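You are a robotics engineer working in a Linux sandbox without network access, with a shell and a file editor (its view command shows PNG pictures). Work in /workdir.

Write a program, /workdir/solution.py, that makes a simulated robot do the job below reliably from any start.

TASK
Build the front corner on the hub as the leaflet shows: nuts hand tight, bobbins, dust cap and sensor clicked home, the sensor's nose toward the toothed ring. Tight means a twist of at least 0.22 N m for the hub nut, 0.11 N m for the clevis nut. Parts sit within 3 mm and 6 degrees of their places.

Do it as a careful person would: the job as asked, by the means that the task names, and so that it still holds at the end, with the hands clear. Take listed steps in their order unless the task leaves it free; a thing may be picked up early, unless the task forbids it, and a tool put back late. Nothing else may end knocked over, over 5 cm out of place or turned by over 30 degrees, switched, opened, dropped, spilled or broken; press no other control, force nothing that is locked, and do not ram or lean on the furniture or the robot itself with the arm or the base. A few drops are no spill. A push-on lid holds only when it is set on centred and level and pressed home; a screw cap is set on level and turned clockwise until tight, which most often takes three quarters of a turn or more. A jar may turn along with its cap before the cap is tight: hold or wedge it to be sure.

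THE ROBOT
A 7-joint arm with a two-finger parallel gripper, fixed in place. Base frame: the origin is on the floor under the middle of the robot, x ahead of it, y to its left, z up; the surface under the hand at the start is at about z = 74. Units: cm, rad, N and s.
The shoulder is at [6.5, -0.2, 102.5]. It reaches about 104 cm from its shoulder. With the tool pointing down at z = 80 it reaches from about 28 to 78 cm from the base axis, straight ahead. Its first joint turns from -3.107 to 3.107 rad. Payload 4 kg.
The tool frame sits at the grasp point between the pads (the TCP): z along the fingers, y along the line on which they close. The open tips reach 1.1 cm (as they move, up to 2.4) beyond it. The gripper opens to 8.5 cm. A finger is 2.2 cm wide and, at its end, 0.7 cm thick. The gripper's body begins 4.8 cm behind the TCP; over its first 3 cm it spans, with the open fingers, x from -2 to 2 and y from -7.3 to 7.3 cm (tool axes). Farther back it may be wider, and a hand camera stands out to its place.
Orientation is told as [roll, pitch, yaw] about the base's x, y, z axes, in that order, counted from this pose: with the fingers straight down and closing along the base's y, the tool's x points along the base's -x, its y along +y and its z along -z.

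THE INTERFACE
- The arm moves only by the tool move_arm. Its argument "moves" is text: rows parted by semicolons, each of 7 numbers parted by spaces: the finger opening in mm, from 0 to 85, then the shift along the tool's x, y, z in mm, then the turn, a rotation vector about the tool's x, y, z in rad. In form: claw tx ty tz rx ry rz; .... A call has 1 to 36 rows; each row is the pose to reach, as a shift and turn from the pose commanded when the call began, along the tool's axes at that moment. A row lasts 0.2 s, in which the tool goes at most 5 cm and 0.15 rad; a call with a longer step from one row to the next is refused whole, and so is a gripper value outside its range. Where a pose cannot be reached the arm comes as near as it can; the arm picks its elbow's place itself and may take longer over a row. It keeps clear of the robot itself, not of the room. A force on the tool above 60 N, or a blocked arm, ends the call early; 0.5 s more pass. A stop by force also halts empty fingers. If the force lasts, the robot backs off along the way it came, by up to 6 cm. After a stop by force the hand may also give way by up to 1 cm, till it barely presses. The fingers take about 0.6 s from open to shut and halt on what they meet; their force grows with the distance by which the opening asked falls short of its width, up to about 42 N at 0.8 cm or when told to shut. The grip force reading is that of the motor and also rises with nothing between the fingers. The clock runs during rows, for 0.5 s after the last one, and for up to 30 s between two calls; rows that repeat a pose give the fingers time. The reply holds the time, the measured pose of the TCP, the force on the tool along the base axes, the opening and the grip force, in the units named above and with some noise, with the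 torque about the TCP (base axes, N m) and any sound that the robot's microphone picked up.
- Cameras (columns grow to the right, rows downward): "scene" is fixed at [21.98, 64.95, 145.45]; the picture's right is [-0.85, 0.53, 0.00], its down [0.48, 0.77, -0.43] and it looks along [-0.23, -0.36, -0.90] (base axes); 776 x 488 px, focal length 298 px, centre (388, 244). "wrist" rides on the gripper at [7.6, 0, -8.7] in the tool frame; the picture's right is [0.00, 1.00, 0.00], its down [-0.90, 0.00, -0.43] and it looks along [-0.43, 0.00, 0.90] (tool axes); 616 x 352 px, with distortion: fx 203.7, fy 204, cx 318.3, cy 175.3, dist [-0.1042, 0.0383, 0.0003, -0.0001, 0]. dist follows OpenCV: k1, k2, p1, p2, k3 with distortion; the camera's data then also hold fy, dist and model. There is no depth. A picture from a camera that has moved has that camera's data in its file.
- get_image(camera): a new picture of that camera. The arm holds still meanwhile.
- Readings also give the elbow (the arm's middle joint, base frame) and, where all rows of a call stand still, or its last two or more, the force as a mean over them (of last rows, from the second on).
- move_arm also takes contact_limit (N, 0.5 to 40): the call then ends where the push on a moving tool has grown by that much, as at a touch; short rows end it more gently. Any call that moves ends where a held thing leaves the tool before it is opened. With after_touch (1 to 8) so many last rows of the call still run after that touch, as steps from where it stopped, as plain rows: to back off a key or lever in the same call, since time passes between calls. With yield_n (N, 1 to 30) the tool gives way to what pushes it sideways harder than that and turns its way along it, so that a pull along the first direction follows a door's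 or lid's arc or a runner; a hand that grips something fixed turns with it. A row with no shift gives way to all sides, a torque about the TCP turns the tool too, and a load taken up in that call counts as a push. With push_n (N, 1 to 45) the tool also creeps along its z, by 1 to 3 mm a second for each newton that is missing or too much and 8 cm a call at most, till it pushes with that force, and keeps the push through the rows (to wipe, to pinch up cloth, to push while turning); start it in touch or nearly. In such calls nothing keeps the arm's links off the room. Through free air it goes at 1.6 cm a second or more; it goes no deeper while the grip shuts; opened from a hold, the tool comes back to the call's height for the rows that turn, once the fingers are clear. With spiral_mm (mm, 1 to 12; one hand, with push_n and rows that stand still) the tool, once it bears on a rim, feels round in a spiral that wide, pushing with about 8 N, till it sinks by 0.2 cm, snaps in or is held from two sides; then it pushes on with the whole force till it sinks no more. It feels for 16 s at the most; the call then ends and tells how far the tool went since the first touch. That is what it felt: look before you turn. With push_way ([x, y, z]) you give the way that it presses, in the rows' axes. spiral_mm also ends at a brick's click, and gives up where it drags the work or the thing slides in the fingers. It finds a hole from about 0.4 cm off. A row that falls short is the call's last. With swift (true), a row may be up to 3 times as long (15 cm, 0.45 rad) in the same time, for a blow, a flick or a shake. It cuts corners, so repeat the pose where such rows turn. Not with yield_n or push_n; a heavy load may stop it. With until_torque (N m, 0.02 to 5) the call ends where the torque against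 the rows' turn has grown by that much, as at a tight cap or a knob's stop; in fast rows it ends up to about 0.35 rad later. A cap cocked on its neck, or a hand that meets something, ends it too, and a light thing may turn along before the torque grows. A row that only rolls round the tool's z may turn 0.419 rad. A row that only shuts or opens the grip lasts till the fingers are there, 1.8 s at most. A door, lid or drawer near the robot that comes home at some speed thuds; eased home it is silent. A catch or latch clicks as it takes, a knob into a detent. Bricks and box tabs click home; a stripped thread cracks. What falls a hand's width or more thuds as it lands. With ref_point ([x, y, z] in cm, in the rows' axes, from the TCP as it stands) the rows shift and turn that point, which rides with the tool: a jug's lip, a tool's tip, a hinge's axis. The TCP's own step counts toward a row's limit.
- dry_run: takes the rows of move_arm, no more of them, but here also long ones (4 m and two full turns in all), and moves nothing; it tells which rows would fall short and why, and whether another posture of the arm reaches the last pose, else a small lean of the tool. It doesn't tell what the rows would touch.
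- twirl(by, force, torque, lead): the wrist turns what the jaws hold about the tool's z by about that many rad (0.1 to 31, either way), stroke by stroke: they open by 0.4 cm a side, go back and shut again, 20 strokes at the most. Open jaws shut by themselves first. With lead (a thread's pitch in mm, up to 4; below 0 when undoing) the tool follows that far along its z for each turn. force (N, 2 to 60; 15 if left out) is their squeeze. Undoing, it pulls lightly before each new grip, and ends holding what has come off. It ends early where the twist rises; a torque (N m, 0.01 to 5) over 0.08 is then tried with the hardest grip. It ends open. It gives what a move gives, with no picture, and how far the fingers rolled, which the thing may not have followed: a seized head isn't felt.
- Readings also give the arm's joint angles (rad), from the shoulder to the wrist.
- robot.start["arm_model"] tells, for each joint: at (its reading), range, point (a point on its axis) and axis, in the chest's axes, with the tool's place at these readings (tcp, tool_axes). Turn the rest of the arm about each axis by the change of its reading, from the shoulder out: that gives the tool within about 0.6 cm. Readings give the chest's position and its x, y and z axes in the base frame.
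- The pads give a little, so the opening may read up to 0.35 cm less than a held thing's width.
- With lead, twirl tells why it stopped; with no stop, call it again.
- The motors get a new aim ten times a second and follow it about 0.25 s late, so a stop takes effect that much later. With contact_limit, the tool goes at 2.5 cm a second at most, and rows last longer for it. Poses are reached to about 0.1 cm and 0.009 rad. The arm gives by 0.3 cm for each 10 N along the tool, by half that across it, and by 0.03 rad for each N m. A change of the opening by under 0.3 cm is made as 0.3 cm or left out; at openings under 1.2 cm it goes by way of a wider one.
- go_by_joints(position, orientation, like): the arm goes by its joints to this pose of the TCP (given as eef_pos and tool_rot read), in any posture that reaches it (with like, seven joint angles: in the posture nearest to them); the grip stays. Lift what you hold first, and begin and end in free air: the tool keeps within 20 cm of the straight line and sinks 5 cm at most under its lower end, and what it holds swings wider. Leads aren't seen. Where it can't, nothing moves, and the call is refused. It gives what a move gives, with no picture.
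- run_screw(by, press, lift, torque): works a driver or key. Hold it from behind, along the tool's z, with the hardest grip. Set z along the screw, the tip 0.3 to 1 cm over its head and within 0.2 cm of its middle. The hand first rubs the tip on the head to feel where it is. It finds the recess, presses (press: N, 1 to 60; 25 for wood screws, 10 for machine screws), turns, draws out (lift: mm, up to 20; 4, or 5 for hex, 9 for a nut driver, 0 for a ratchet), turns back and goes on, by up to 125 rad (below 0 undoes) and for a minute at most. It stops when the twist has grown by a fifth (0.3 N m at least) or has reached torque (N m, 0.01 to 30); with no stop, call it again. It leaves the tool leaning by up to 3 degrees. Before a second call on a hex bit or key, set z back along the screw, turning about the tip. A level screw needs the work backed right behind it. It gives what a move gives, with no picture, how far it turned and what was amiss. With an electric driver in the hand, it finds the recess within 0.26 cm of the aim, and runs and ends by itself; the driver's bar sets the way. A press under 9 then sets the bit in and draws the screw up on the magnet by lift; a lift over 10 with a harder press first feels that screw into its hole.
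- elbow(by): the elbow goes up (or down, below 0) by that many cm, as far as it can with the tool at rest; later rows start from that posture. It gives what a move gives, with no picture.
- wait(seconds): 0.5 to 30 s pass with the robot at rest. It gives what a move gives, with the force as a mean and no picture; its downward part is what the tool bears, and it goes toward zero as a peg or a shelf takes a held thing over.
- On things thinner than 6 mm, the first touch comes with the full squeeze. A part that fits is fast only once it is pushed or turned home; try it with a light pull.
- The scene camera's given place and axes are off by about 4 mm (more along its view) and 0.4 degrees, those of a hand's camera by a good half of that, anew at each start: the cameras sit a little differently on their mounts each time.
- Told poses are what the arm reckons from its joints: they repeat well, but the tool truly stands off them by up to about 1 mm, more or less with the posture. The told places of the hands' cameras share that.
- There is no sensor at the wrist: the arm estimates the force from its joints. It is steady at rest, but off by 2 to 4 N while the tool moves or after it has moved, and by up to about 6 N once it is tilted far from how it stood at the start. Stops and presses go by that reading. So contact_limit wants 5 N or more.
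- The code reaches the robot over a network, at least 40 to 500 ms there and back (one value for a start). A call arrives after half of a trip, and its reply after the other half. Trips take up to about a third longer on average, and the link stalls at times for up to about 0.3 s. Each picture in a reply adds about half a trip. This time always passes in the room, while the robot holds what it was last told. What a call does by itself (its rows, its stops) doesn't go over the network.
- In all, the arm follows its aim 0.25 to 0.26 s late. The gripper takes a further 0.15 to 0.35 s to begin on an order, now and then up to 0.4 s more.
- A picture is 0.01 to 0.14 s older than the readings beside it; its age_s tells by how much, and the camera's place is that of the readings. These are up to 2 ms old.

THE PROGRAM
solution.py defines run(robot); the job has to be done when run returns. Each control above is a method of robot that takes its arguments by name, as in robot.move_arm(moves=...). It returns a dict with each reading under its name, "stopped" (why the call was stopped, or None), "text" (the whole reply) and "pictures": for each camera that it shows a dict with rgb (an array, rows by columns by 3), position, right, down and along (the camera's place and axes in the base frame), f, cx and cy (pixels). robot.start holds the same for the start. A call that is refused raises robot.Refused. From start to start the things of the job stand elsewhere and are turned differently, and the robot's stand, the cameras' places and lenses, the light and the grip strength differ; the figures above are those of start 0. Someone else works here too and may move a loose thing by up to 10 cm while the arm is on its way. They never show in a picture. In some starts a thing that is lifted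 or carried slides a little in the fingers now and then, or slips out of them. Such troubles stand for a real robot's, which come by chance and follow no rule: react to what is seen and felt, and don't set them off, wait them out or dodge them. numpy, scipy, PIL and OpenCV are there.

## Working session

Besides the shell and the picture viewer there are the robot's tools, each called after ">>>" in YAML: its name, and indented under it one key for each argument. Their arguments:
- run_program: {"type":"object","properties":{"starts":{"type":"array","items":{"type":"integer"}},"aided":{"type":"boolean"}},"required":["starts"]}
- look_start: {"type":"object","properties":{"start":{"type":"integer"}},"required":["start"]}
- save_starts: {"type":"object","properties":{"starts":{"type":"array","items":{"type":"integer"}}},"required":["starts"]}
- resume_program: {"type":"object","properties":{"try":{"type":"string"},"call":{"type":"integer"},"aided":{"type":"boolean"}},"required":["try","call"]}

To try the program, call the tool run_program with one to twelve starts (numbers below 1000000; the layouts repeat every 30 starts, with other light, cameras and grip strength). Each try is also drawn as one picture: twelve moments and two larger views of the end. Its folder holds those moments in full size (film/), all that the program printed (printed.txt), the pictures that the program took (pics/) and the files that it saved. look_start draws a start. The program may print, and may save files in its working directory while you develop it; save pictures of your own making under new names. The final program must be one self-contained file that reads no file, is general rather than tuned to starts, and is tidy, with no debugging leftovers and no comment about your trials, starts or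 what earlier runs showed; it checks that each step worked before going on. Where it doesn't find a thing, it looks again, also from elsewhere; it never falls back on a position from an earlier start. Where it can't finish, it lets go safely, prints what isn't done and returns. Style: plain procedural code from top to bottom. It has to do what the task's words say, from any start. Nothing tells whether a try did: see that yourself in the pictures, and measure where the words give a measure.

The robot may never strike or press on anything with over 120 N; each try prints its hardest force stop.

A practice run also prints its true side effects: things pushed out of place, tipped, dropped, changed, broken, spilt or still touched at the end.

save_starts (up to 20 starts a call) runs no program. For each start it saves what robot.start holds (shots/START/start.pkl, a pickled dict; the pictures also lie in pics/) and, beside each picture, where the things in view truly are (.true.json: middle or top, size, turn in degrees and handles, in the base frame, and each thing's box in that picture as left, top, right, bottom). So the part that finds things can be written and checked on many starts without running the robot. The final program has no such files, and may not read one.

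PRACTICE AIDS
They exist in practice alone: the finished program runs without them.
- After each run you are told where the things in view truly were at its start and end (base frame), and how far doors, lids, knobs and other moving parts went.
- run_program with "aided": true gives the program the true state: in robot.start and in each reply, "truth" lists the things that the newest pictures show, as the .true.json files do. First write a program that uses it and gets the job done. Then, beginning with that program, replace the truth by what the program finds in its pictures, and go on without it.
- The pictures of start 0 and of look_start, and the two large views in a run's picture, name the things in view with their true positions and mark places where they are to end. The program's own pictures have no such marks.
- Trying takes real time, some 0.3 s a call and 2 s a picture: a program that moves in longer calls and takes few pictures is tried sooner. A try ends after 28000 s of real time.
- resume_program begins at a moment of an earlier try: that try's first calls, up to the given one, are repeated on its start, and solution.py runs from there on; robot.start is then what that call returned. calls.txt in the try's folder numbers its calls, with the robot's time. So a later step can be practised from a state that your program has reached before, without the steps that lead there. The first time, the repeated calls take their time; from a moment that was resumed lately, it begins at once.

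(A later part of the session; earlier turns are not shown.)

>>> run_program:
  starts: [188,192,196,198,200,202,205,206,207,208,209,210]

```text
start 188: the program ran to its end; ended at 1226 s after 412 calls; force stops 0; side effects: none; picture: runs/058_start188/film.png
truly, at the start (base frame, cm): floating brake disc middle [25.0, 72.5, 75.8], turned -37.0 degrees; seal ring middle [15.7, 50.4, 74.4], turned -38.0 degrees; wheel bearing middle [27.9, 38.5, 74.6], turned -179.0 degrees; bearing spacer middle [54.9, 35.6, 74.7], turned 114.0 degrees; front upright middle [82.9, 38.7, 76.9], turned -13.0 degrees; wheel bearing middle [50.6, 59.4, 74.6], turned -31.0 degrees; toothed speed ring middle [39.2, 27.4, 74.5], turned 48.0 degrees; camber shim middle [61.5, 18.1, 75.3], turned 25.0 degrees; ball joint clevis middle [70.7, 28.6, 74.6], turned 157.0 degrees; drive bobbin middle [4.1, 63.1, 75.4], turned -56.0 degrees; drive bobbin middle [6.4, 59.6, 75.4], turned -56.0 degrees; drive bobbin middle [8.7, 56.1, 75.4], turned -56.0 degrees; drive bobbin middle [7.6, 65.4, 75.4], turned -56.0 degrees; drive bobbin middle [9.9, 61.9, 75.4], turned -56.0 degrees; drive bobbin middle [12.2, 58.4, 75.4], turned -56.0 degrees; hub nut middle [43.9, 21.1, 74.6], turned 133.0 degrees
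truly, at the end (base frame, cm): floating brake disc middle [41.0, 48.1, 78.4], turned -105.0 degrees; front upright middle [41.8, 47.2, 83.2], turned -45.0 degrees; wheel bearing middle [41.0, 48.1, 83.5], turned -22.0 degrees; toothed speed ring middle [41.0, 48.1, 84.7], turned 57.0 degrees; camber shim middle [35.2, 53.7, 83.8], turned 136.0 degrees; ball joint clevis middle [34.0, 54.9, 84.6], turned -44.0 degrees; drive bobbin middle [35.6, 49.5, 78.7], turned -117.0 degrees; drive bobbin middle [42.5, 42.7, 78.7], turned -41.0 degrees; drive bobbin middle [39.6, 53.5, 78.7], turned -87.0 degrees; drive bobbin middle [37.0, 44.1, 78.7], turned -41.0 degrees; drive bobbin middle [46.4, 46.6, 78.7], turned -117.0 degrees; drive bobbin middle [45.0, 52.1, 78.7], turned -46.0 degrees; hub nut middle [41.0, 48.1, 85.9], turned 135.0 degrees; dust cap middle [41.0, 48.1, 87.2], turned 20.0 degrees; speed sensor middle [43.9, 45.2, 84.3], turned -44.0 degrees; clevis nut middle [33.7, 52.1, 85.7], turned -55.0 degrees
All parts are fitted.

start 192: the program ran to its end; ended at 1190 s after 409 calls; force stops 0; side effects: none; picture: runs/058_start192/film.png
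truly, at the start (base frame, cm): floating brake disc middle [23.2, 65.0, 75.8], turned -78.0 degrees; seal ring middle [15.3, 42.4, 74.4], turned -56.0 degrees; wheel bearing middle [38.9, 58.7, 74.6], turned 10.0 degrees; bearing spacer middle [28.9, 21.9, 74.7], turned 71.0 degrees; front upright middle [62.4, 35.4, 76.9], turned -38.0 degrees; wheel bearing middle [23.6, 33.8, 74.6], turned -141.0 degrees; toothed speed ring middle [38.8, 17.9, 74.5], turned -45.0 degrees; camber shim middle [70.6, 18.2, 75.3], turned 20.0 degrees; ball joint clevis middle [52.7, 7.2, 74.6], turned 178.0 degrees; drive bobbin middle [1.2, 57.3, 75.4], turned -47.0 degrees; drive bobbin middle [4.1, 54.3, 75.4], turned -47.0 degrees; drive bobbin middle [6.9, 51.2, 75.4], turned -47.0 degrees; drive bobbin middle [4.2, 60.2, 75.4], turned -47.0 degrees; drive bobbin middle [7.1, 57.1, 75.4], turned -47.0 degrees; drive bobbin middle [10.0, 54.1, 75.4], turned -47.0 degrees; hub nut middle [47.1, 14.2, 74.6], turned -47.0 degrees
truly, at the end (base frame, cm): floating brake disc middle [41.0, 41.0, 78.4], turned 15.0 degrees; wheel bearing middle [41.0, 41.0, 83.5], turned 11.0 degrees; front upright middle [41.9, 40.1, 83.2], turned -45.0 degrees; toothed speed ring middle [41.0, 41.0, 84.7], turned -47.0 degrees; camber shim middle [35.4, 46.7, 83.8], turned 135.0 degrees; ball joint clevis middle [34.2, 47.8, 84.6], turned -45.0 degrees; drive bobbin middle [42.5, 35.6, 78.7], turned -31.0 degrees; drive bobbin middle [39.6, 46.4, 78.7], turned -92.0 degrees; drive bobbin middle [37.0, 37.1, 78.7], turned -77.0 degrees; drive bobbin middle [35.6, 42.5, 78.7], turned -77.0 degrees; drive bobbin middle [46.4, 39.6, 78.7], turned -106.0 degrees; drive bobbin middle [45.0, 45.0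, 78.7], turned -47.0 degrees; hub nut middle [41.0, 41.0, 85.9], turned -45.0 degrees; dust cap middle [41.0, 41.0, 87.2], turned 51.0 degrees; speed sensor middle [44.0, 38.1, 84.3], turned -44.0 degrees; clevis nut middle [33.8, 45.1, 85.7], turned -57.0 degrees
All parts are fitted.

start 196: the program ran to its end; ended at 1353 s after 444 calls; force stops 0; side effects: none; picture: runs/058_start196/film.png
truly, at the start (base frame, cm): floating brake disc middle [11.7, 68.1, 75.8], turned -47.0 degrees; seal ring middle [11.6, 45.2, 74.4], turned -11.0 degrees; wheel bearing middle [19.0, 54.3, 74.6], turned -112.0 degrees; bearing spacer middle [24.0, 60.9, 74.7], turned -27.0 degrees; front upright middle [56.7, 27.5, 76.9], turned 114.0 degrees; wheel bearing middle [20.4, 29.8, 74.6], turned -27.0 degrees; toothed speed ring middle [25.3, 23.5, 74.5], turned -45.0 degrees; camber shim middle [53.8, 13.2, 75.3], turned 39.0 degrees; ball joint clevis middle [60.8, 0.1, 74.6], turned -97.0 degrees; drive bobbin middle [-4.3, 53.1, 75.4], turned -49.0 degrees; drive bobbin middle [-1.6, 50.0, 75.4], turned -49.0 degrees; drive bobbin middle [1.2, 46.8, 75.4], turned -49.0 degrees; drive bobbin middle [-1.2, 55.9, 75.4], turned -49.0 degrees; drive bobbin middle [1.6, 52.7, 75.4], turned -49.0 degrees; drive bobbin middle [4.3, 49.6, 75.4], turned -49.0 degrees; hub nut middle [38.7, 16.4, 74.6], turned -44.0 degrees
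truly, at the end (base frame, cm): floating brake disc middle [30.4, 44.6, 78.4], turned 135.0 degrees; front upright middle [31.4, 43.7, 83.2], turned -45.0 degrees; wheel bearing middle [30.4, 44.6, 83.5], turned -72.0 degrees; toothed speed ring middle [30.4, 44.5, 84.7], turned -47.0 degrees; camber shim middle [24.9, 50.3, 83.8], turned 135.0 degrees; ball joint clevis middle [23.7, 51.5, 84.6], turned -45.0 degrees; drive bobbin middle [31.8, 39.1, 78.7], turned -49.0 degrees; drive bobbin middle [28.9, 50.0, 78.7], turned -58.0 degrees; drive bobbin middle [26.4, 40.6, 78.7], turned -65.0 degrees; drive bobbin middle [34.4, 48.5, 78.7], turned -48.0 degrees; drive bobbin middle [35.8, 43.1, 78.7], turned -131.0 degrees; drive bobbin middle [25.0, 46.0, 78.7], turned -64.0 degrees; hub nut middle [30.4, 44.6, 85.9], turned -45.0 degrees; dust cap middle [30.4, 44.6, 87.2], turned -143.0 degrees; speed sensor middle [33.4, 41.6, 84.3], turned -46.0 degrees; clevis nut middle [23.3, 48.7, 85.7], turned -56.0 degrees
Setback: the brake disc is not in the fingers as it was.
All parts are fitted.

start 198: the program ran to its end; ended at 1375 s after 431 calls; force stops 0; side effects: none; picture: runs/058_start198/film.png
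truly, at the start (base frame, cm): floating brake disc middle [21.3, 61.7, 75.8], turned -42.0 degrees; seal ring middle [18.4, 43.0, 74.4], turned 145.0 degrees; wheel bearing middle [23.6, 50.4, 74.6], turned -36.0 degrees; bearing spacer middle [43.8, 3.9, 74.7], turned -130.0 degrees; front upright middle [71.4, 16.4, 76.9], turned -30.0 degrees; wheel bearing middle [30.4, 22.8, 74.6], turned 1.0 degrees; toothed speed ring middle [39.1, 17.1, 74.5], turned -74.0 degrees; camber shim middle [61.5, 9.1, 75.3], turned 37.0 degrees; ball joint clevis middle [67.9, 2.3, 74.6], turned 33.0 degrees; hub nut middle [47.5, 9.5, 74.6], turned -50.0 degrees; dust cap middle [48.5, 22.1, 74.7], turned 0.0 degrees; speed sensor middle [54.1, 15.3, 76.3], turned -26.0 degrees; clevis nut middle [50.7, -0.4, 74.5], turned -55.0 degrees; clevis nut middle [56.4, 7.0, 74.5], turned -66.0 degrees; sensor rest middle [54.4, 15.1, 74.8], turned -26.0 degrees; shim rest middle [61.5, 9.1, 74.6], turned -53.0 degrees
truly, at the end (base frame, cm): floating brake disc middle [37.5, 37.5, 78.4], turned -45.0 degrees; wheel bearing middle [37.5, 37.5, 83.5], turned -7.0 degrees; front upright middle [38.4, 36.6, 83.2], turned -45.0 degrees; toothed speed ring middle [37.5, 37.5, 84.7], turned -77.0 degrees; camber shim middle [31.8, 43.1, 83.8], turned 135.0 degrees; ball joint clevis middle [30.7, 44.4, 84.6], turned -45.0 degrees; drive bobbin middle [38.9, 32.1, 78.7], turned -59.0 degrees; drive bobbin middle [32.1, 38.9, 78.7], turned -119.0 degrees; drive bobbin middle [41.4, 41.4, 78.7], turned -57.0 degrees; drive bobbin middle [36.0, 42.9, 78.7], turned -58.0 degrees; drive bobbin middle [33.5, 33.5, 78.7], turned -73.0 degrees; drive bobbin middle [42.9, 36.0, 78.7], turned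 -118.0 degrees; hub nut middle [37.5, 37.5, 85.9], turned -45.0 degrees; dust cap middle [37.5, 37.5, 87.2], turned -15.0 degrees; speed sensor middle [40.4, 34.6, 84.3], turned -45.0 degrees; clevis nut middle [33.4, 44.8, 85.7], turned 6.0 degrees
Setback: the fingers did not close well on the bearing.
All parts are fitted.

start 200: the program ran to its end; ended at 1435 s after 445 calls; force stops 0; side effects: none; picture: runs/058_start200/film.png
truly, at the start (base frame, cm): floating brake disc middle [15.4, 63.0, 75.8], turned -44.0 degrees; seal ring middle [10.6, 40.8, 74.4], turned -24.0 degrees; wheel bearing middle [18.0, 35.6, 74.6], turned -50.0 degrees; bearing spacer middle [29.5, 52.3, 74.7], turned 95.0 degrees; front upright middle [63.6, 22.8, 76.9], turned 159.0 degrees; wheel bearing middle [28.2, 31.2, 74.6], turned 178.0 degrees; toothed speed ring middle [32.4, 19.9, 74.5], turned -29.0 degrees; camber shim middle [62.2, 6.7, 75.3], turned 34.0 degrees; ball joint clevis middle [50.4, 5.1, 74.6], turned -58.0 degrees; drive bobbin middle [7.7, 51.2, 75.4], turned -48.0 degrees; hub nut middle [41.0, 11.8, 74.6], turned 140.0 degrees; dust cap middle [42.4, 19.0, 74.7], turned -65.0 degrees; speed sensor middle [54.7, 14.4, 76.3], turned -55.0 degrees; clevis nut middle [58.1, -2.7, 74.5], turned -49.0 degrees; clevis nut middle [61.9, 0.1, 74.5], turned 25.0 degrees
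truly, at the end (base frame, cm): floating brake disc middle [37.5, 37.5, 78.4], turned 15.0 degrees; wheel bearing middle [37.5, 37.5, 83.5], turned -125.0 degrees; front upright middle [38.4, 36.6, 83.2], turned -45.0 degrees; toothed speed ring middle [37.5, 37.5, 84.7], turned -33.0 degrees; camber shim middle [31.9, 43.3, 83.8], turned 135.0 degrees; ball joint clevis middle [30.7, 44.4, 84.6], turned -45.0 degrees; drive bobbin middle [38.9, 32.1, 78.7], turned -33.0 degrees; drive bobbin middle [41.4, 41.4, 78.7], turned -109.0 degrees; drive bobbin middle [42.9, 36.0, 78.7], turned -123.0 degrees; drive bobbin middle [36.0, 42.9, 78.7], turned -49.0 degrees; drive bobbin middle [32.1, 38.9, 78.7], turned -123.0 degrees; drive bobbin middle [33.5, 33.5, 78.7], turned -19.0 degrees; hub nut middle [37.5, 37.5, 85.9], turned 135.0 degrees; dust cap middle [37.5, 37.5, 87.2], turned -5.0 degrees; speed sensor middle [40.5, 34.5, 84.3], turned -47.0 degrees; clevis nut middle [33.5, 44.7, 85.7], turned -56.0 degrees
Setback: the bearing is not where it was seen.
Setback: the bearing cannot be fitted the way it is held.
All parts are fitted.

start 202: the program ran to its end; ended at 1254 s after 426 calls; force stops 0; side effects: none; picture: runs/058_start202/film.png
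truly, at the start (base frame, cm): floating brake disc middle [27.6, 64.3, 75.8], turned -38.0 degrees; seal ring middle [23.2, 47.1, 74.4], turned -78.0 degrees; wheel bearing middle [14.3, 40.0, 74.6], turned -120.0 degrees; bearing spacer middle [60.0, 42.4, 74.7], turned -140.0 degrees; front upright middle [74.9, 17.9, 76.9], turned -73.0 degrees; wheel bearing middle [26.8, 35.6, 74.6], turned 87.0 degrees; toothed speed ring middle [41.1, 23.2, 74.5], turned -28.0 degrees; camber shim middle [64.9, 9.3, 75.3], turned 69.0 degrees; ball joint clevis middle [53.5, 8.2, 74.6], turned -32.0 degrees; hub nut middle [46.5, 13.3, 74.6], turned -30.0 degrees; dust cap middle [50.9, 20.3, 74.7], turned -43.0 degrees; speed sensor middle [60.3, 29.9, 76.3], turned -69.0 degrees; clevis nut middle [63.4, 0.8, 74.5], turned -28.0 degrees; clevis nut middle [55.4, -0.7, 74.5], turned -71.0 degrees; sensor rest middle [60.4, 29.5, 74.8], turned -69.0 degrees; shim rest middle [64.8, 9.3, 74.6], turned -21.0 degrees
truly, at the end (base frame, cm): floating brake disc middle [41.0, 41.1, 78.4], turned -45.0 degrees; front upright middle [41.9, 40.2, 83.2], turned -45.0 degrees; wheel bearing middle [41.0, 41.0, 83.5], turned 24.0 degrees; toothed speed ring middle [41.0, 41.0, 84.7], turned -33.0 degrees; camber shim middle [35.3, 46.6, 83.8], turned 136.0 degrees; ball joint clevis middle [34.1, 47.9, 84.6], turned -45.0 degrees; drive bobbin middle [42.5, 35.6, 78.7], turned -52.0 degrees; drive bobbin middle [39.6, 46.4, 78.7], turned -66.0 degrees; drive bobbin middle [37.0, 37.1, 78.7], turned -67.0 degrees; drive bobbin middle [46.4, 39.6, 78.7], turned -84.0 degrees; drive bobbin middle [35.6, 42.5, 78.7], turned -83.0 degrees; drive bobbin middle [45.0, 45.0, 78.7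], turned -52.0 degrees; hub nut middle [41.0, 41.0, 85.9], turned -45.0 degrees; dust cap middle [41.0, 41.0, 87.2], turned -44.0 degrees; speed sensor middle [43.9, 38.1, 84.3], turned -45.0 degrees; clevis nut middle [36.9, 48.2, 85.7], turned 3.0 degrees
Setback: the clevis nut has slid in the fingers.
All parts are fitted.

start 205: the program ran to its end; ended at 1200 s after 425 calls; force stops 0; side effects: none; picture: runs/058_start205/film.png
truly, at the start (base frame, cm): floating brake disc middle [54.4, 37.7, 75.8], turned -91.0 degrees; seal ring middle [42.6, 23.5, 74.4], turned -99.0 degrees; wheel bearing middle [51.7, 22.4, 74.6], turned 177.0 degrees; bearing spacer middle [66.3, 4.5, 74.7], turned -141.0 degrees; front upright middle [71.0, -32.1, 76.9], turned 76.0 degrees; wheel bearing middle [63.2, 17.9, 74.6], turned 92.0 degrees; toothed speed ring middle [36.9, -1.4, 74.5], turned 6.0 degrees; camber shim middle [53.6, -36.4, 75.3], turned -17.0 degrees; ball joint clevis middle [39.3, -26.9, 74.6], turned -50.0 degrees; drive bobbin middle [34.5, 40.6, 75.4], turned -84.0 degrees; drive bobbin middle [35.0, 36.4, 75.4], turned -84.0 degrees; drive bobbin middle [35.4, 32.3, 75.4], turned -84.0 degrees; drive bobbin middle [38.7, 41.1, 75.4], turned -84.0 degrees; drive bobbin middle [39.1, 36.9, 75.4], turned -84.0 degrees; drive bobbin middle [39.6, 32.7, 75.4], turned -84.0 degrees; hub nut middle [37.3, -11.4, 74.6], turned -67.0 degrees
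truly, at the end (base frame, cm): floating brake disc middle [53.0, 5.0, 78.4], turned -30.0 degrees; front upright middle [53.0, 3.7, 83.1], turned -90.0 degrees; wheel bearing middle [53.0, 5.0, 83.5], turned 33.0 degrees; toothed speed ring middle [53.0, 5.0, 84.7], turned 13.0 degrees; camber shim middle [53.1, 13.0, 83.8], turned 90.0 degrees; ball joint clevis middle [53.1, 14.6, 84.6], turned -90.0 degrees; drive bobbin middle [47.4, 5.0, 78.7], turned -115.0 degrees; drive bobbin middle [50.2, 0.1, 78.7], turned -84.0 degrees; drive bobbin middle [55.8, 9.8, 78.7], turned -114.0 degrees; drive bobbin middle [50.2, 9.8, 78.7], turned -129.0 degrees; drive bobbin middle [55.8, 0.1, 78.7], turned 156.0 degrees; drive bobbin middle [58.6, 5.0, 78.7], turned -84.0 degrees; hub nut middle [53.0, 5.0, 85.9], turned -30.0 degrees; dust cap middle [53.0, 5.0, 87.2], turned -80.0 degrees; speed sensor middle [53.0, 0.8, 84.3], turned -91.0 degrees; clevis nut middle [55.3, 13.0, 85.7], turned 19.0 degrees
All parts are fitted.

start 206: the program ran to its end; ended at 1273 s after 464 calls; force stops 0; side effects: none; picture: runs/058_start206/film.png
truly, at the start (base frame, cm): floating brake disc middle [21.1, 65.6, 75.8], turned -58.0 degrees; seal ring middle [16.4, 39.9, 74.4], turned -51.0 degrees; wheel bearing middle [23.5, 35.9, 74.6], turned -43.0 degrees; bearing spacer middle [29.3, 29.9, 74.7], turned -7.0 degrees; front upright middle [66.0, 29.8, 76.9], turned 160.0 degrees; wheel bearing middle [29.0, 50.5, 74.6], turned -28.0 degrees; toothed speed ring middle [41.8, 20.7, 74.5], turned -35.0 degrees; camber shim middle [66.2, 10.7, 75.3], turned 52.0 degrees; ball joint clevis middle [53.8, 5.2, 74.6], turned -51.0 degrees; drive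 bobbin middle [6.6, 51.9, 75.4], turned -55.0 degrees; drive bobbin middle [9.0, 48.4, 75.4], turned -55.0 degrees; drive bobbin middle [7.7, 57.7, 75.4], turned -55.0 degrees; drive bobbin middle [10.1, 54.3, 75.4], turned -55.0 degrees; drive bobbin middle [12.4, 50.8, 75.4], turned -55.0 degrees; hub nut middle [48.0, 14.7, 74.6], turned -32.0 degrees; dust cap middle [51.4, 24.2, 74.7], turned -39.0 degrees
truly, at the end (base frame, cm): floating brake disc middle [41.0, 41.0, 78.4], turned 15.0 degrees; wheel bearing middle [41.1, 41.0, 83.5], turned -46.0 degrees; front upright middle [42.0, 40.2, 83.2], turned -46.0 degrees; toothed speed ring middle [41.0, 41.0, 84.7], turned -32.0 degrees; camber shim middle [35.6, 46.8, 83.8], turned 134.0 degrees; ball joint clevis middle [34.5, 48.0, 84.6], turned -46.0 degrees; drive bobbin middle [35.6, 42.5, 78.7], turned -108.0 degrees; drive bobbin middle [37.1, 37.1, 78.7], turned -26.0 degrees; drive bobbin middle [42.5, 35.6, 78.7], turned -55.0 degrees; drive bobbin middle [45.0, 45.0, 78.7], turned -101.0 degrees; drive bobbin middle [39.6, 46.4, 78.7], turned -48.0 degrees; drive bobbin middle [46.4, 39.6, 78.7], turned -161.0 degrees; hub nut middle [41.0, 41.0, 85.9], turned -65.0 degrees; dust cap middle [41.0, 41.0, 87.2], turned -37.0 degrees; speed sensor middle [44.0, 38.1, 84.3], turned -46.0 degrees; clevis nut middle [37.1, 48.4, 85.7], turned -19.0 degrees
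Setback: the upright does not sit on its seat.
Setback: the upright slipped out of the fingers.
All parts are fitted.

start 207: the program ran to its end; ended at 1315 s after 424 calls; force stops 0; side effects: none; picture: runs/058_start207/film.png
truly, at the start (base frame, cm): floating brake disc middle [69.4, 22.7, 75.8], turned -89.0 degrees; seal ring middle [49.6, 17.9, 74.4], turned -121.0 degrees; wheel bearing middle [46.4, 10.1, 74.6], turned -88.0 degrees; bearing spacer middle [40.3, 0.2, 74.7], turned 16.0 degrees; front upright middle [75.0, -35.8, 76.9], turned 114.0 degrees; wheel bearing middle [50.4, -1.5, 74.6], turned 24.0 degrees; toothed speed ring middle [46.1, -15.5, 74.5], turned -104.0 degrees; camber shim middle [58.6, -40.0, 75.3], turned -3.0 degrees; ball joint clevis middle [75.1, -16.5, 74.6], turned -169.0 degrees; drive bobbin middle [47.1, 36.8, 75.4], turned -87.0 degrees; drive bobbin middle [47.3, 32.6, 75.4], turned -87.0 degrees; drive bobbin middle [47.6, 28.5, 75.4], turned -87.0 degrees; drive bobbin middle [51.3, 37.1, 75.4], turned -87.0 degrees; drive bobbin middle [51.5, 32.9, 75.4], turned -87.0 degrees; drive bobbin middle [51.8, 28.7, 75.4], turned -87.0 degrees; hub nut middle [45.9, -28.7, 74.6], turned 45.0 degrees
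truly, at the end (base frame, cm): floating brake disc middle [63.0, 0.0, 78.4], turned -90.0 degrees; front upright middle [63.1, -1.3, 83.1], turned -90.0 degrees; wheel bearing middle [63.1, 0.0, 83.5], turned 179.0 degrees; toothed speed ring middle [63.0, 0.0, 84.7], turned -106.0 degrees; camber shim middle [63.0, 8.0, 83.8], turned 90.0 degrees; ball joint clevis middle [63.1, 9.6, 84.6], turned -90.0 degrees; drive bobbin middle [65.8, 4.8, 78.7], turned -132.0 degrees; drive bobbin middle [60.2, -4.9, 78.7], turned -71.0 degrees; drive bobbin middle [65.8, -4.9, 78.7], turned -161.0 degrees; drive bobbin middle [68.6, 0.0, 78.7], turned -87.0 degrees; drive bobbin middle [60.2, 4.8, 78.7], turned -116.0 degrees; drive bobbin middle [57.4, 0.0, 78.7], turned -56.0 degrees; hub nut middle [63.0, 0.0, 85.9], turned -4.0 degrees; dust cap middle [63.0, 0.0, 87.2], turned -77.0 degrees; speed sensor middle [63.1, -4.2, 84.3], turned -90.0 degrees; clevis nut middle [65.3, 8.0, 85.7], turned -43.0 degrees
All parts are fitted.

start 208: the program ran to its end; ended at 1223 s after 409 calls; force stops 0; side effects: none; picture: runs/058_start208/film.png
truly, at the start (base frame, cm): floating brake disc middle [28.5, 65.6, 75.8], turned -35.0 degrees; seal ring middle [21.9, 50.0, 74.4], turned -22.0 degrees; wheel bearing middle [34.6, 33.5, 74.6], turned -59.0 degrees; bearing spacer middle [44.0, 26.4, 74.7], turned -36.0 degrees; front upright middle [79.4, 21.7, 76.9], turned 105.0 degrees; wheel bearing middle [35.0, 47.4, 74.6], turned -164.0 degrees; toothed speed ring middle [50.2, 20.4, 74.5], turned 9.0 degrees; camber shim middle [72.6, 9.3, 75.3], turned 49.0 degrees; ball joint clevis middle [70.6, -5.4, 74.6], turned 180.0 degrees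; drive bobbin middle [6.9, 56.8, 75.4], turned -34.0 degrees; drive bobbin middle [10.3, 54.5, 75.4], turned -34.0 degrees; drive bobbin middle [13.8, 52.2, 75.4], turned -34.0 degrees; drive bobbin middle [9.2, 60.3, 75.4], turned -34.0 degrees; drive bobbin middle [12.7, 58.0, 75.4], turned -34.0 degrees; drive bobbin middle [16.2, 55.7, 75.4], turned -34.0 degrees; hub nut middle [55.4, 12.6, 74.6], turned -21.0 degrees
truly, at the end (base frame, cm): floating brake disc middle [48.1, 41.0, 78.4], turned -105.0 degrees; front upright middle [49.0, 40.2, 83.1], turned -45.0 degrees; wheel bearing middle [48.1, 41.0, 83.5], turned 103.0 degrees; toothed speed ring middle [48.1, 41.0, 84.7], turned 12.0 degrees; ball joint clevis middle [41.3, 47.8, 84.6], turned -45.0 degrees; drive bobbin middle [49.5, 35.6, 78.7], turned -27.0 degrees; drive bobbin middle [44.1, 37.1, 78.7], turned -124.0 degrees; drive bobbin middle [46.6, 46.4, 78.7], turned -4.0 degrees; drive bobbin middle [52.0, 45.0, 78.7], turned -34.0 degrees; drive bobbin middle [42.7, 42.5, 78.7], turned -34.0 degrees; drive bobbin middle [53.5, 39.6, 78.7], turned -35.0 degrees; hub nut middle [48.1, 41.0, 85.9], turned -4.0 degrees; dust cap middle [48.1, 41.0, 87.2], turned -36.0 degrees; speed sensor middle [51.1, 38.1, 84.3], turned -44.0 degrees; clevis nut middle [40.9, 45.2, 85.7], turned 2.0 degrees; clevis nut middle [44.0, 48.3, 85.7], turned 3.0 degrees
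All parts are fitted.

start 209: the program ran to its end; ended at 1258 s after 438 calls; force stops 0; side effects: none; picture: runs/058_start209/film.png
truly, at the start (base frame, cm): floating brake disc middle [71.3, 41.9, 75.8], turned -84.0 degrees; seal ring middle [58.6, 27.0, 74.4], turned 72.0 degrees; wheel bearing middle [70.6, 26.0, 74.6], turned -56.0 degrees; bearing spacer middle [54.5, 4.9, 74.7], turned 121.0 degrees; front upright middle [79.6, -16.9, 76.9], turned 80.0 degrees; wheel bearing middle [83.1, 29.9, 74.6], turned -172.0 degrees; toothed speed ring middle [50.5, -4.2, 74.5], turned -109.0 degrees; camber shim middle [68.9, -31.1, 75.3], turned -16.0 degrees; ball joint clevis middle [53.3, -21.3, 74.6], turned -22.0 degrees; drive bobbin middle [51.6, 46.2, 75.4], turned -104.0 degrees; drive bobbin middle [50.6, 42.1, 75.4], turned -104.0 degrees; drive bobbin middle [49.6, 38.0, 75.4], turned -104.0 degrees; drive bobbin middle [55.7, 45.2, 75.4], turned -104.0 degrees; drive bobbin middle [54.7, 41.1, 75.4], turned -104.0 degrees; drive bobbin middle [53.7, 37.0, 75.4], turned -104.0 degrees; hub nut middle [54.0, -11.4, 74.6], turned -94.0 degrees
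truly, at the end (base frame, cm): floating brake disc middle [68.0, 10.0, 78.4], turned 30.0 degrees; wheel bearing middle [68.0, 10.0, 83.5], turned -103.0 degrees; front upright middle [68.1, 8.7, 83.1], turned -90.0 degrees; toothed speed ring middle [68.0, 9.9, 84.7], turned -109.0 degrees; camber shim middle [68.1, 17.9, 83.8], turned 90.0 degrees; ball joint clevis middle [68.1, 19.6, 84.6], turned -90.0 degrees; drive bobbin middle [62.4, 10.0, 78.7], turned -119.0 degrees; drive bobbin middle [65.2, 5.1, 78.7], turned -90.0 degrees; drive bobbin middle [70.8, 14.8, 78.7], turned -132.0 degrees; drive bobbin middle [70.8, 5.1, 78.7], turned -148.0 degrees; drive bobbin middle [73.6, 10.0, 78.7], turned -88.0 degrees; drive bobbin middle [65.2, 14.8, 78.7], turned -164.0 degrees; hub nut middle [68.0, 10.0, 85.9], turned -90.0 degrees; dust cap middle [68.0, 10.0, 87.2], turned 0.0 degrees; speed sensor middle [68.1, 5.8, 84.3], turned -92.0 degrees; clevis nut middle [70.3, 17.9, 85.7], turned -103.0 degrees
Setback: the clevis nut slipped out of the fingers.
All parts are fitted.

start 210: the program ran to its end; ended at 1284 s after 411 calls; force stops 0; side effects: none; picture: runs/058_start210/film.png
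truly, at the start (base frame, cm): floating brake disc middle [22.6, 65.4, 75.8], turned -20.0 degrees; seal ring middle [12.8, 51.4, 74.4], turned -176.0 degrees; wheel bearing middle [29.4, 29.7, 74.6], turned -55.0 degrees; bearing spacer middle [22.8, 39.1, 74.7], turned 105.0 degrees; front upright middle [75.8, 32.1, 76.9], turned -79.0 degrees; wheel bearing middle [54.4, 48.0, 74.6], turned -110.0 degrees; toothed speed ring middle [38.9, 24.8, 74.5], turned -76.0 degrees; camber shim middle [68.6, 19.1, 75.3], turned 21.0 degrees; ball joint clevis middle [49.6, 12.0, 74.6], turned 87.0 degrees; drive bobbin middle [-2.0, 58.9, 75.4], turned -47.0 degrees; drive bobbin middle [0.9, 55.9, 75.4], turned -47.0 degrees; drive bobbin middle [3.8, 52.8, 75.4], turned -47.0 degrees; drive bobbin middle [1.1, 61.8, 75.4], turned -47.0 degrees; drive bobbin middle [4.0, 58.7, 75.4], turned -47.0 degrees; drive bobbin middle [6.8, 55.7, 75.4], turned -47.0 degrees; hub nut middle [43.1, 17.3, 74.6], turned -36.0 degrees
truly, at the end (base frame, cm): floating brake disc middle [37.5, 44.6, 78.4], turned -45.0 degrees; front upright middle [38.4, 43.7, 83.1], turned -45.0 degrees; wheel bearing middle [37.5, 44.6, 83.5], turned -141.0 degrees; toothed speed ring middle [37.5, 44.5, 84.7], turned -78.0 degrees; ball joint clevis middle [30.8, 51.4, 84.6], turned -45.0 degrees; drive bobbin middle [33.5, 40.6, 78.7], turned -76.0 degrees; drive bobbin middle [38.9, 39.1, 78.7], turned -47.0 degrees; drive bobbin middle [36.0, 50.0, 78.7], turned -63.0 degrees; drive bobbin middle [41.4, 48.5, 78.7], turned -31.0 degrees; drive bobbin middle [42.9, 43.1, 78.7], turned -107.0 degrees; drive bobbin middle [32.1, 46.0, 78.7], turned -62.0 degrees; hub nut middle [37.5, 44.6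, 85.9], turned 15.0 degrees; dust cap middle [37.5, 44.6, 87.2], turned -71.0 degrees; speed sensor middle [40.5, 41.6, 84.3], turned -45.0 degrees; clevis nut middle [30.3, 48.7, 85.7], turned 5.0 degrees; clevis nut middle [33.4, 51.8, 85.7], turned -116.0 degrees
All parts are fitted.
```

```bash
cd /workdir && cmp solution.py /tmp/solution_057.py && echo SAME; wc solution.py; python3 -c "import ast;ast.parse(open('solution.py').read());print('parses')"; grep -n -i -E "open\(|truth|DEV|imwrite|np\.save|pickle" solution.py | head; cat dev/last.py; ls; python3 dev/last.py 058
```

```text
SAME
 1745 11872 85865 solution.py
parses
import sys,glob,cv2,numpy as np
ims=[]
for d in sorted(glob.glob(f'runs/{sys.argv[1]}_start*')):
    f=sorted(glob.glob(d+'/pics/*_wrist.png'),key=lambda s:int(s.split('/')[-1].split('_')[0]))[-1]
    im=cv2.resize(cv2.imread(f)[20:290,200:560],None,fx=1.2,fy=1.2,interpolation=cv2.INTER_CUBIC); cv2.putText(im,d[5:],(4,16),0,0.55,(0,255,255),1,cv2.LINE_AA); ims.append(im)
while len(ims)%4: ims.append(ims[0]*0)
cv2.imwrite('view/a.jpg',np.vstack([np.hstack(ims[i:i+4]) for i in range(0,len(ims),4)]),[1,92])
G
L
P
R
build.sh
dev
log.txt
mont.py
pics
runs
shots
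solution.py
src
start0
view
```

View /workdir/view/a.jpg

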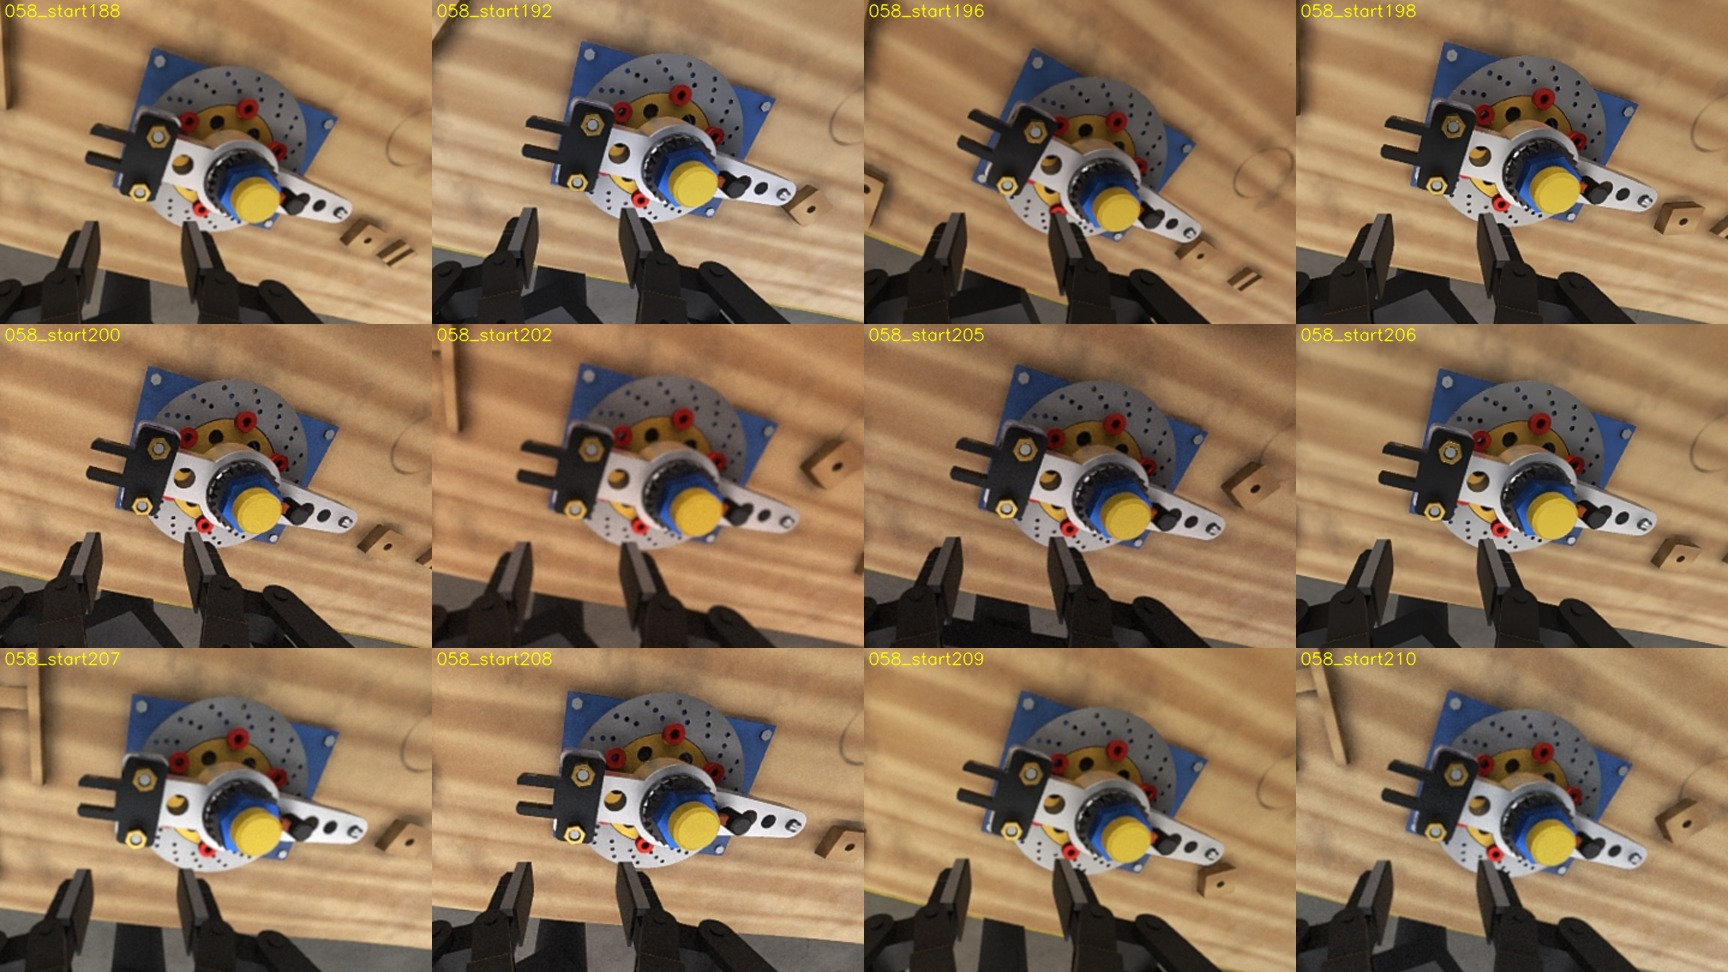

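```bash
cd /workdir && for d in runs/057_start* runs/058_start*; do echo "== $d"; cat $d/printed.txt; done
```

```text
== runs/057_start146
All parts are fitted.
== runs/057_start166
Setback: the clevis nut has slid in the fingers.
All parts are fitted.
== runs/057_start183
Setback: the upright slipped out of the fingers.
Setback: the fingers did not close well on the hub nut.
All parts are fitted.
== runs/057_start189
All parts are fitted.
== runs/058_start188
All parts are fitted.
== runs/058_start192
All parts are fitted.
== runs/058_start196
Setback: the brake disc is not in the fingers as it was.
All parts are fitted.
== runs/058_start198
Setback: the fingers did not close well on the bearing.
All parts are fitted.
== runs/058_start200
Setback: the bearing is not where it was seen.
Setback: the bearing cannot be fitted the way it is held.
All parts are fitted.
== runs/058_start202
Setback: the clevis nut has slid in the fingers.
All parts are fitted.
== runs/058_start205
All parts are fitted.
== runs/058_start206
Setback: the upright does not sit on its seat.
Setback: the upright slipped out of the fingers.
All parts are fitted.
== runs/058_start207
All parts are fitted.
== runs/058_start208
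All parts are fitted.
== runs/058_start209
Setback: the clevis nut slipped out of the fingers.
All parts are fitted.
== runs/058_start210
All parts are fitted.
```

```bash
cd /workdir && python3 dev/last.py 057 && cp view/a.jpg view/a57.jpg
```

```text
(no output)
```

View /workdir/view/a57.jpg

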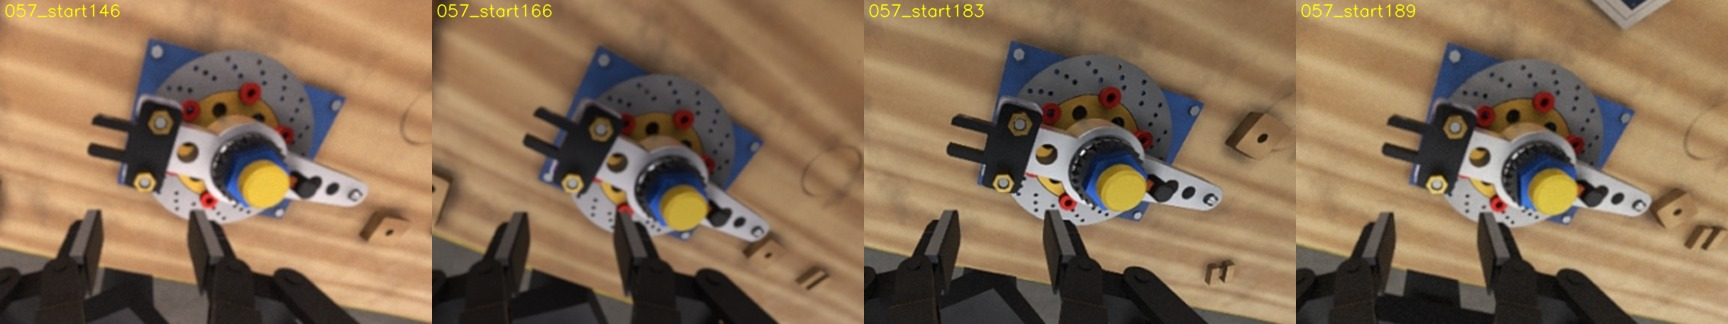

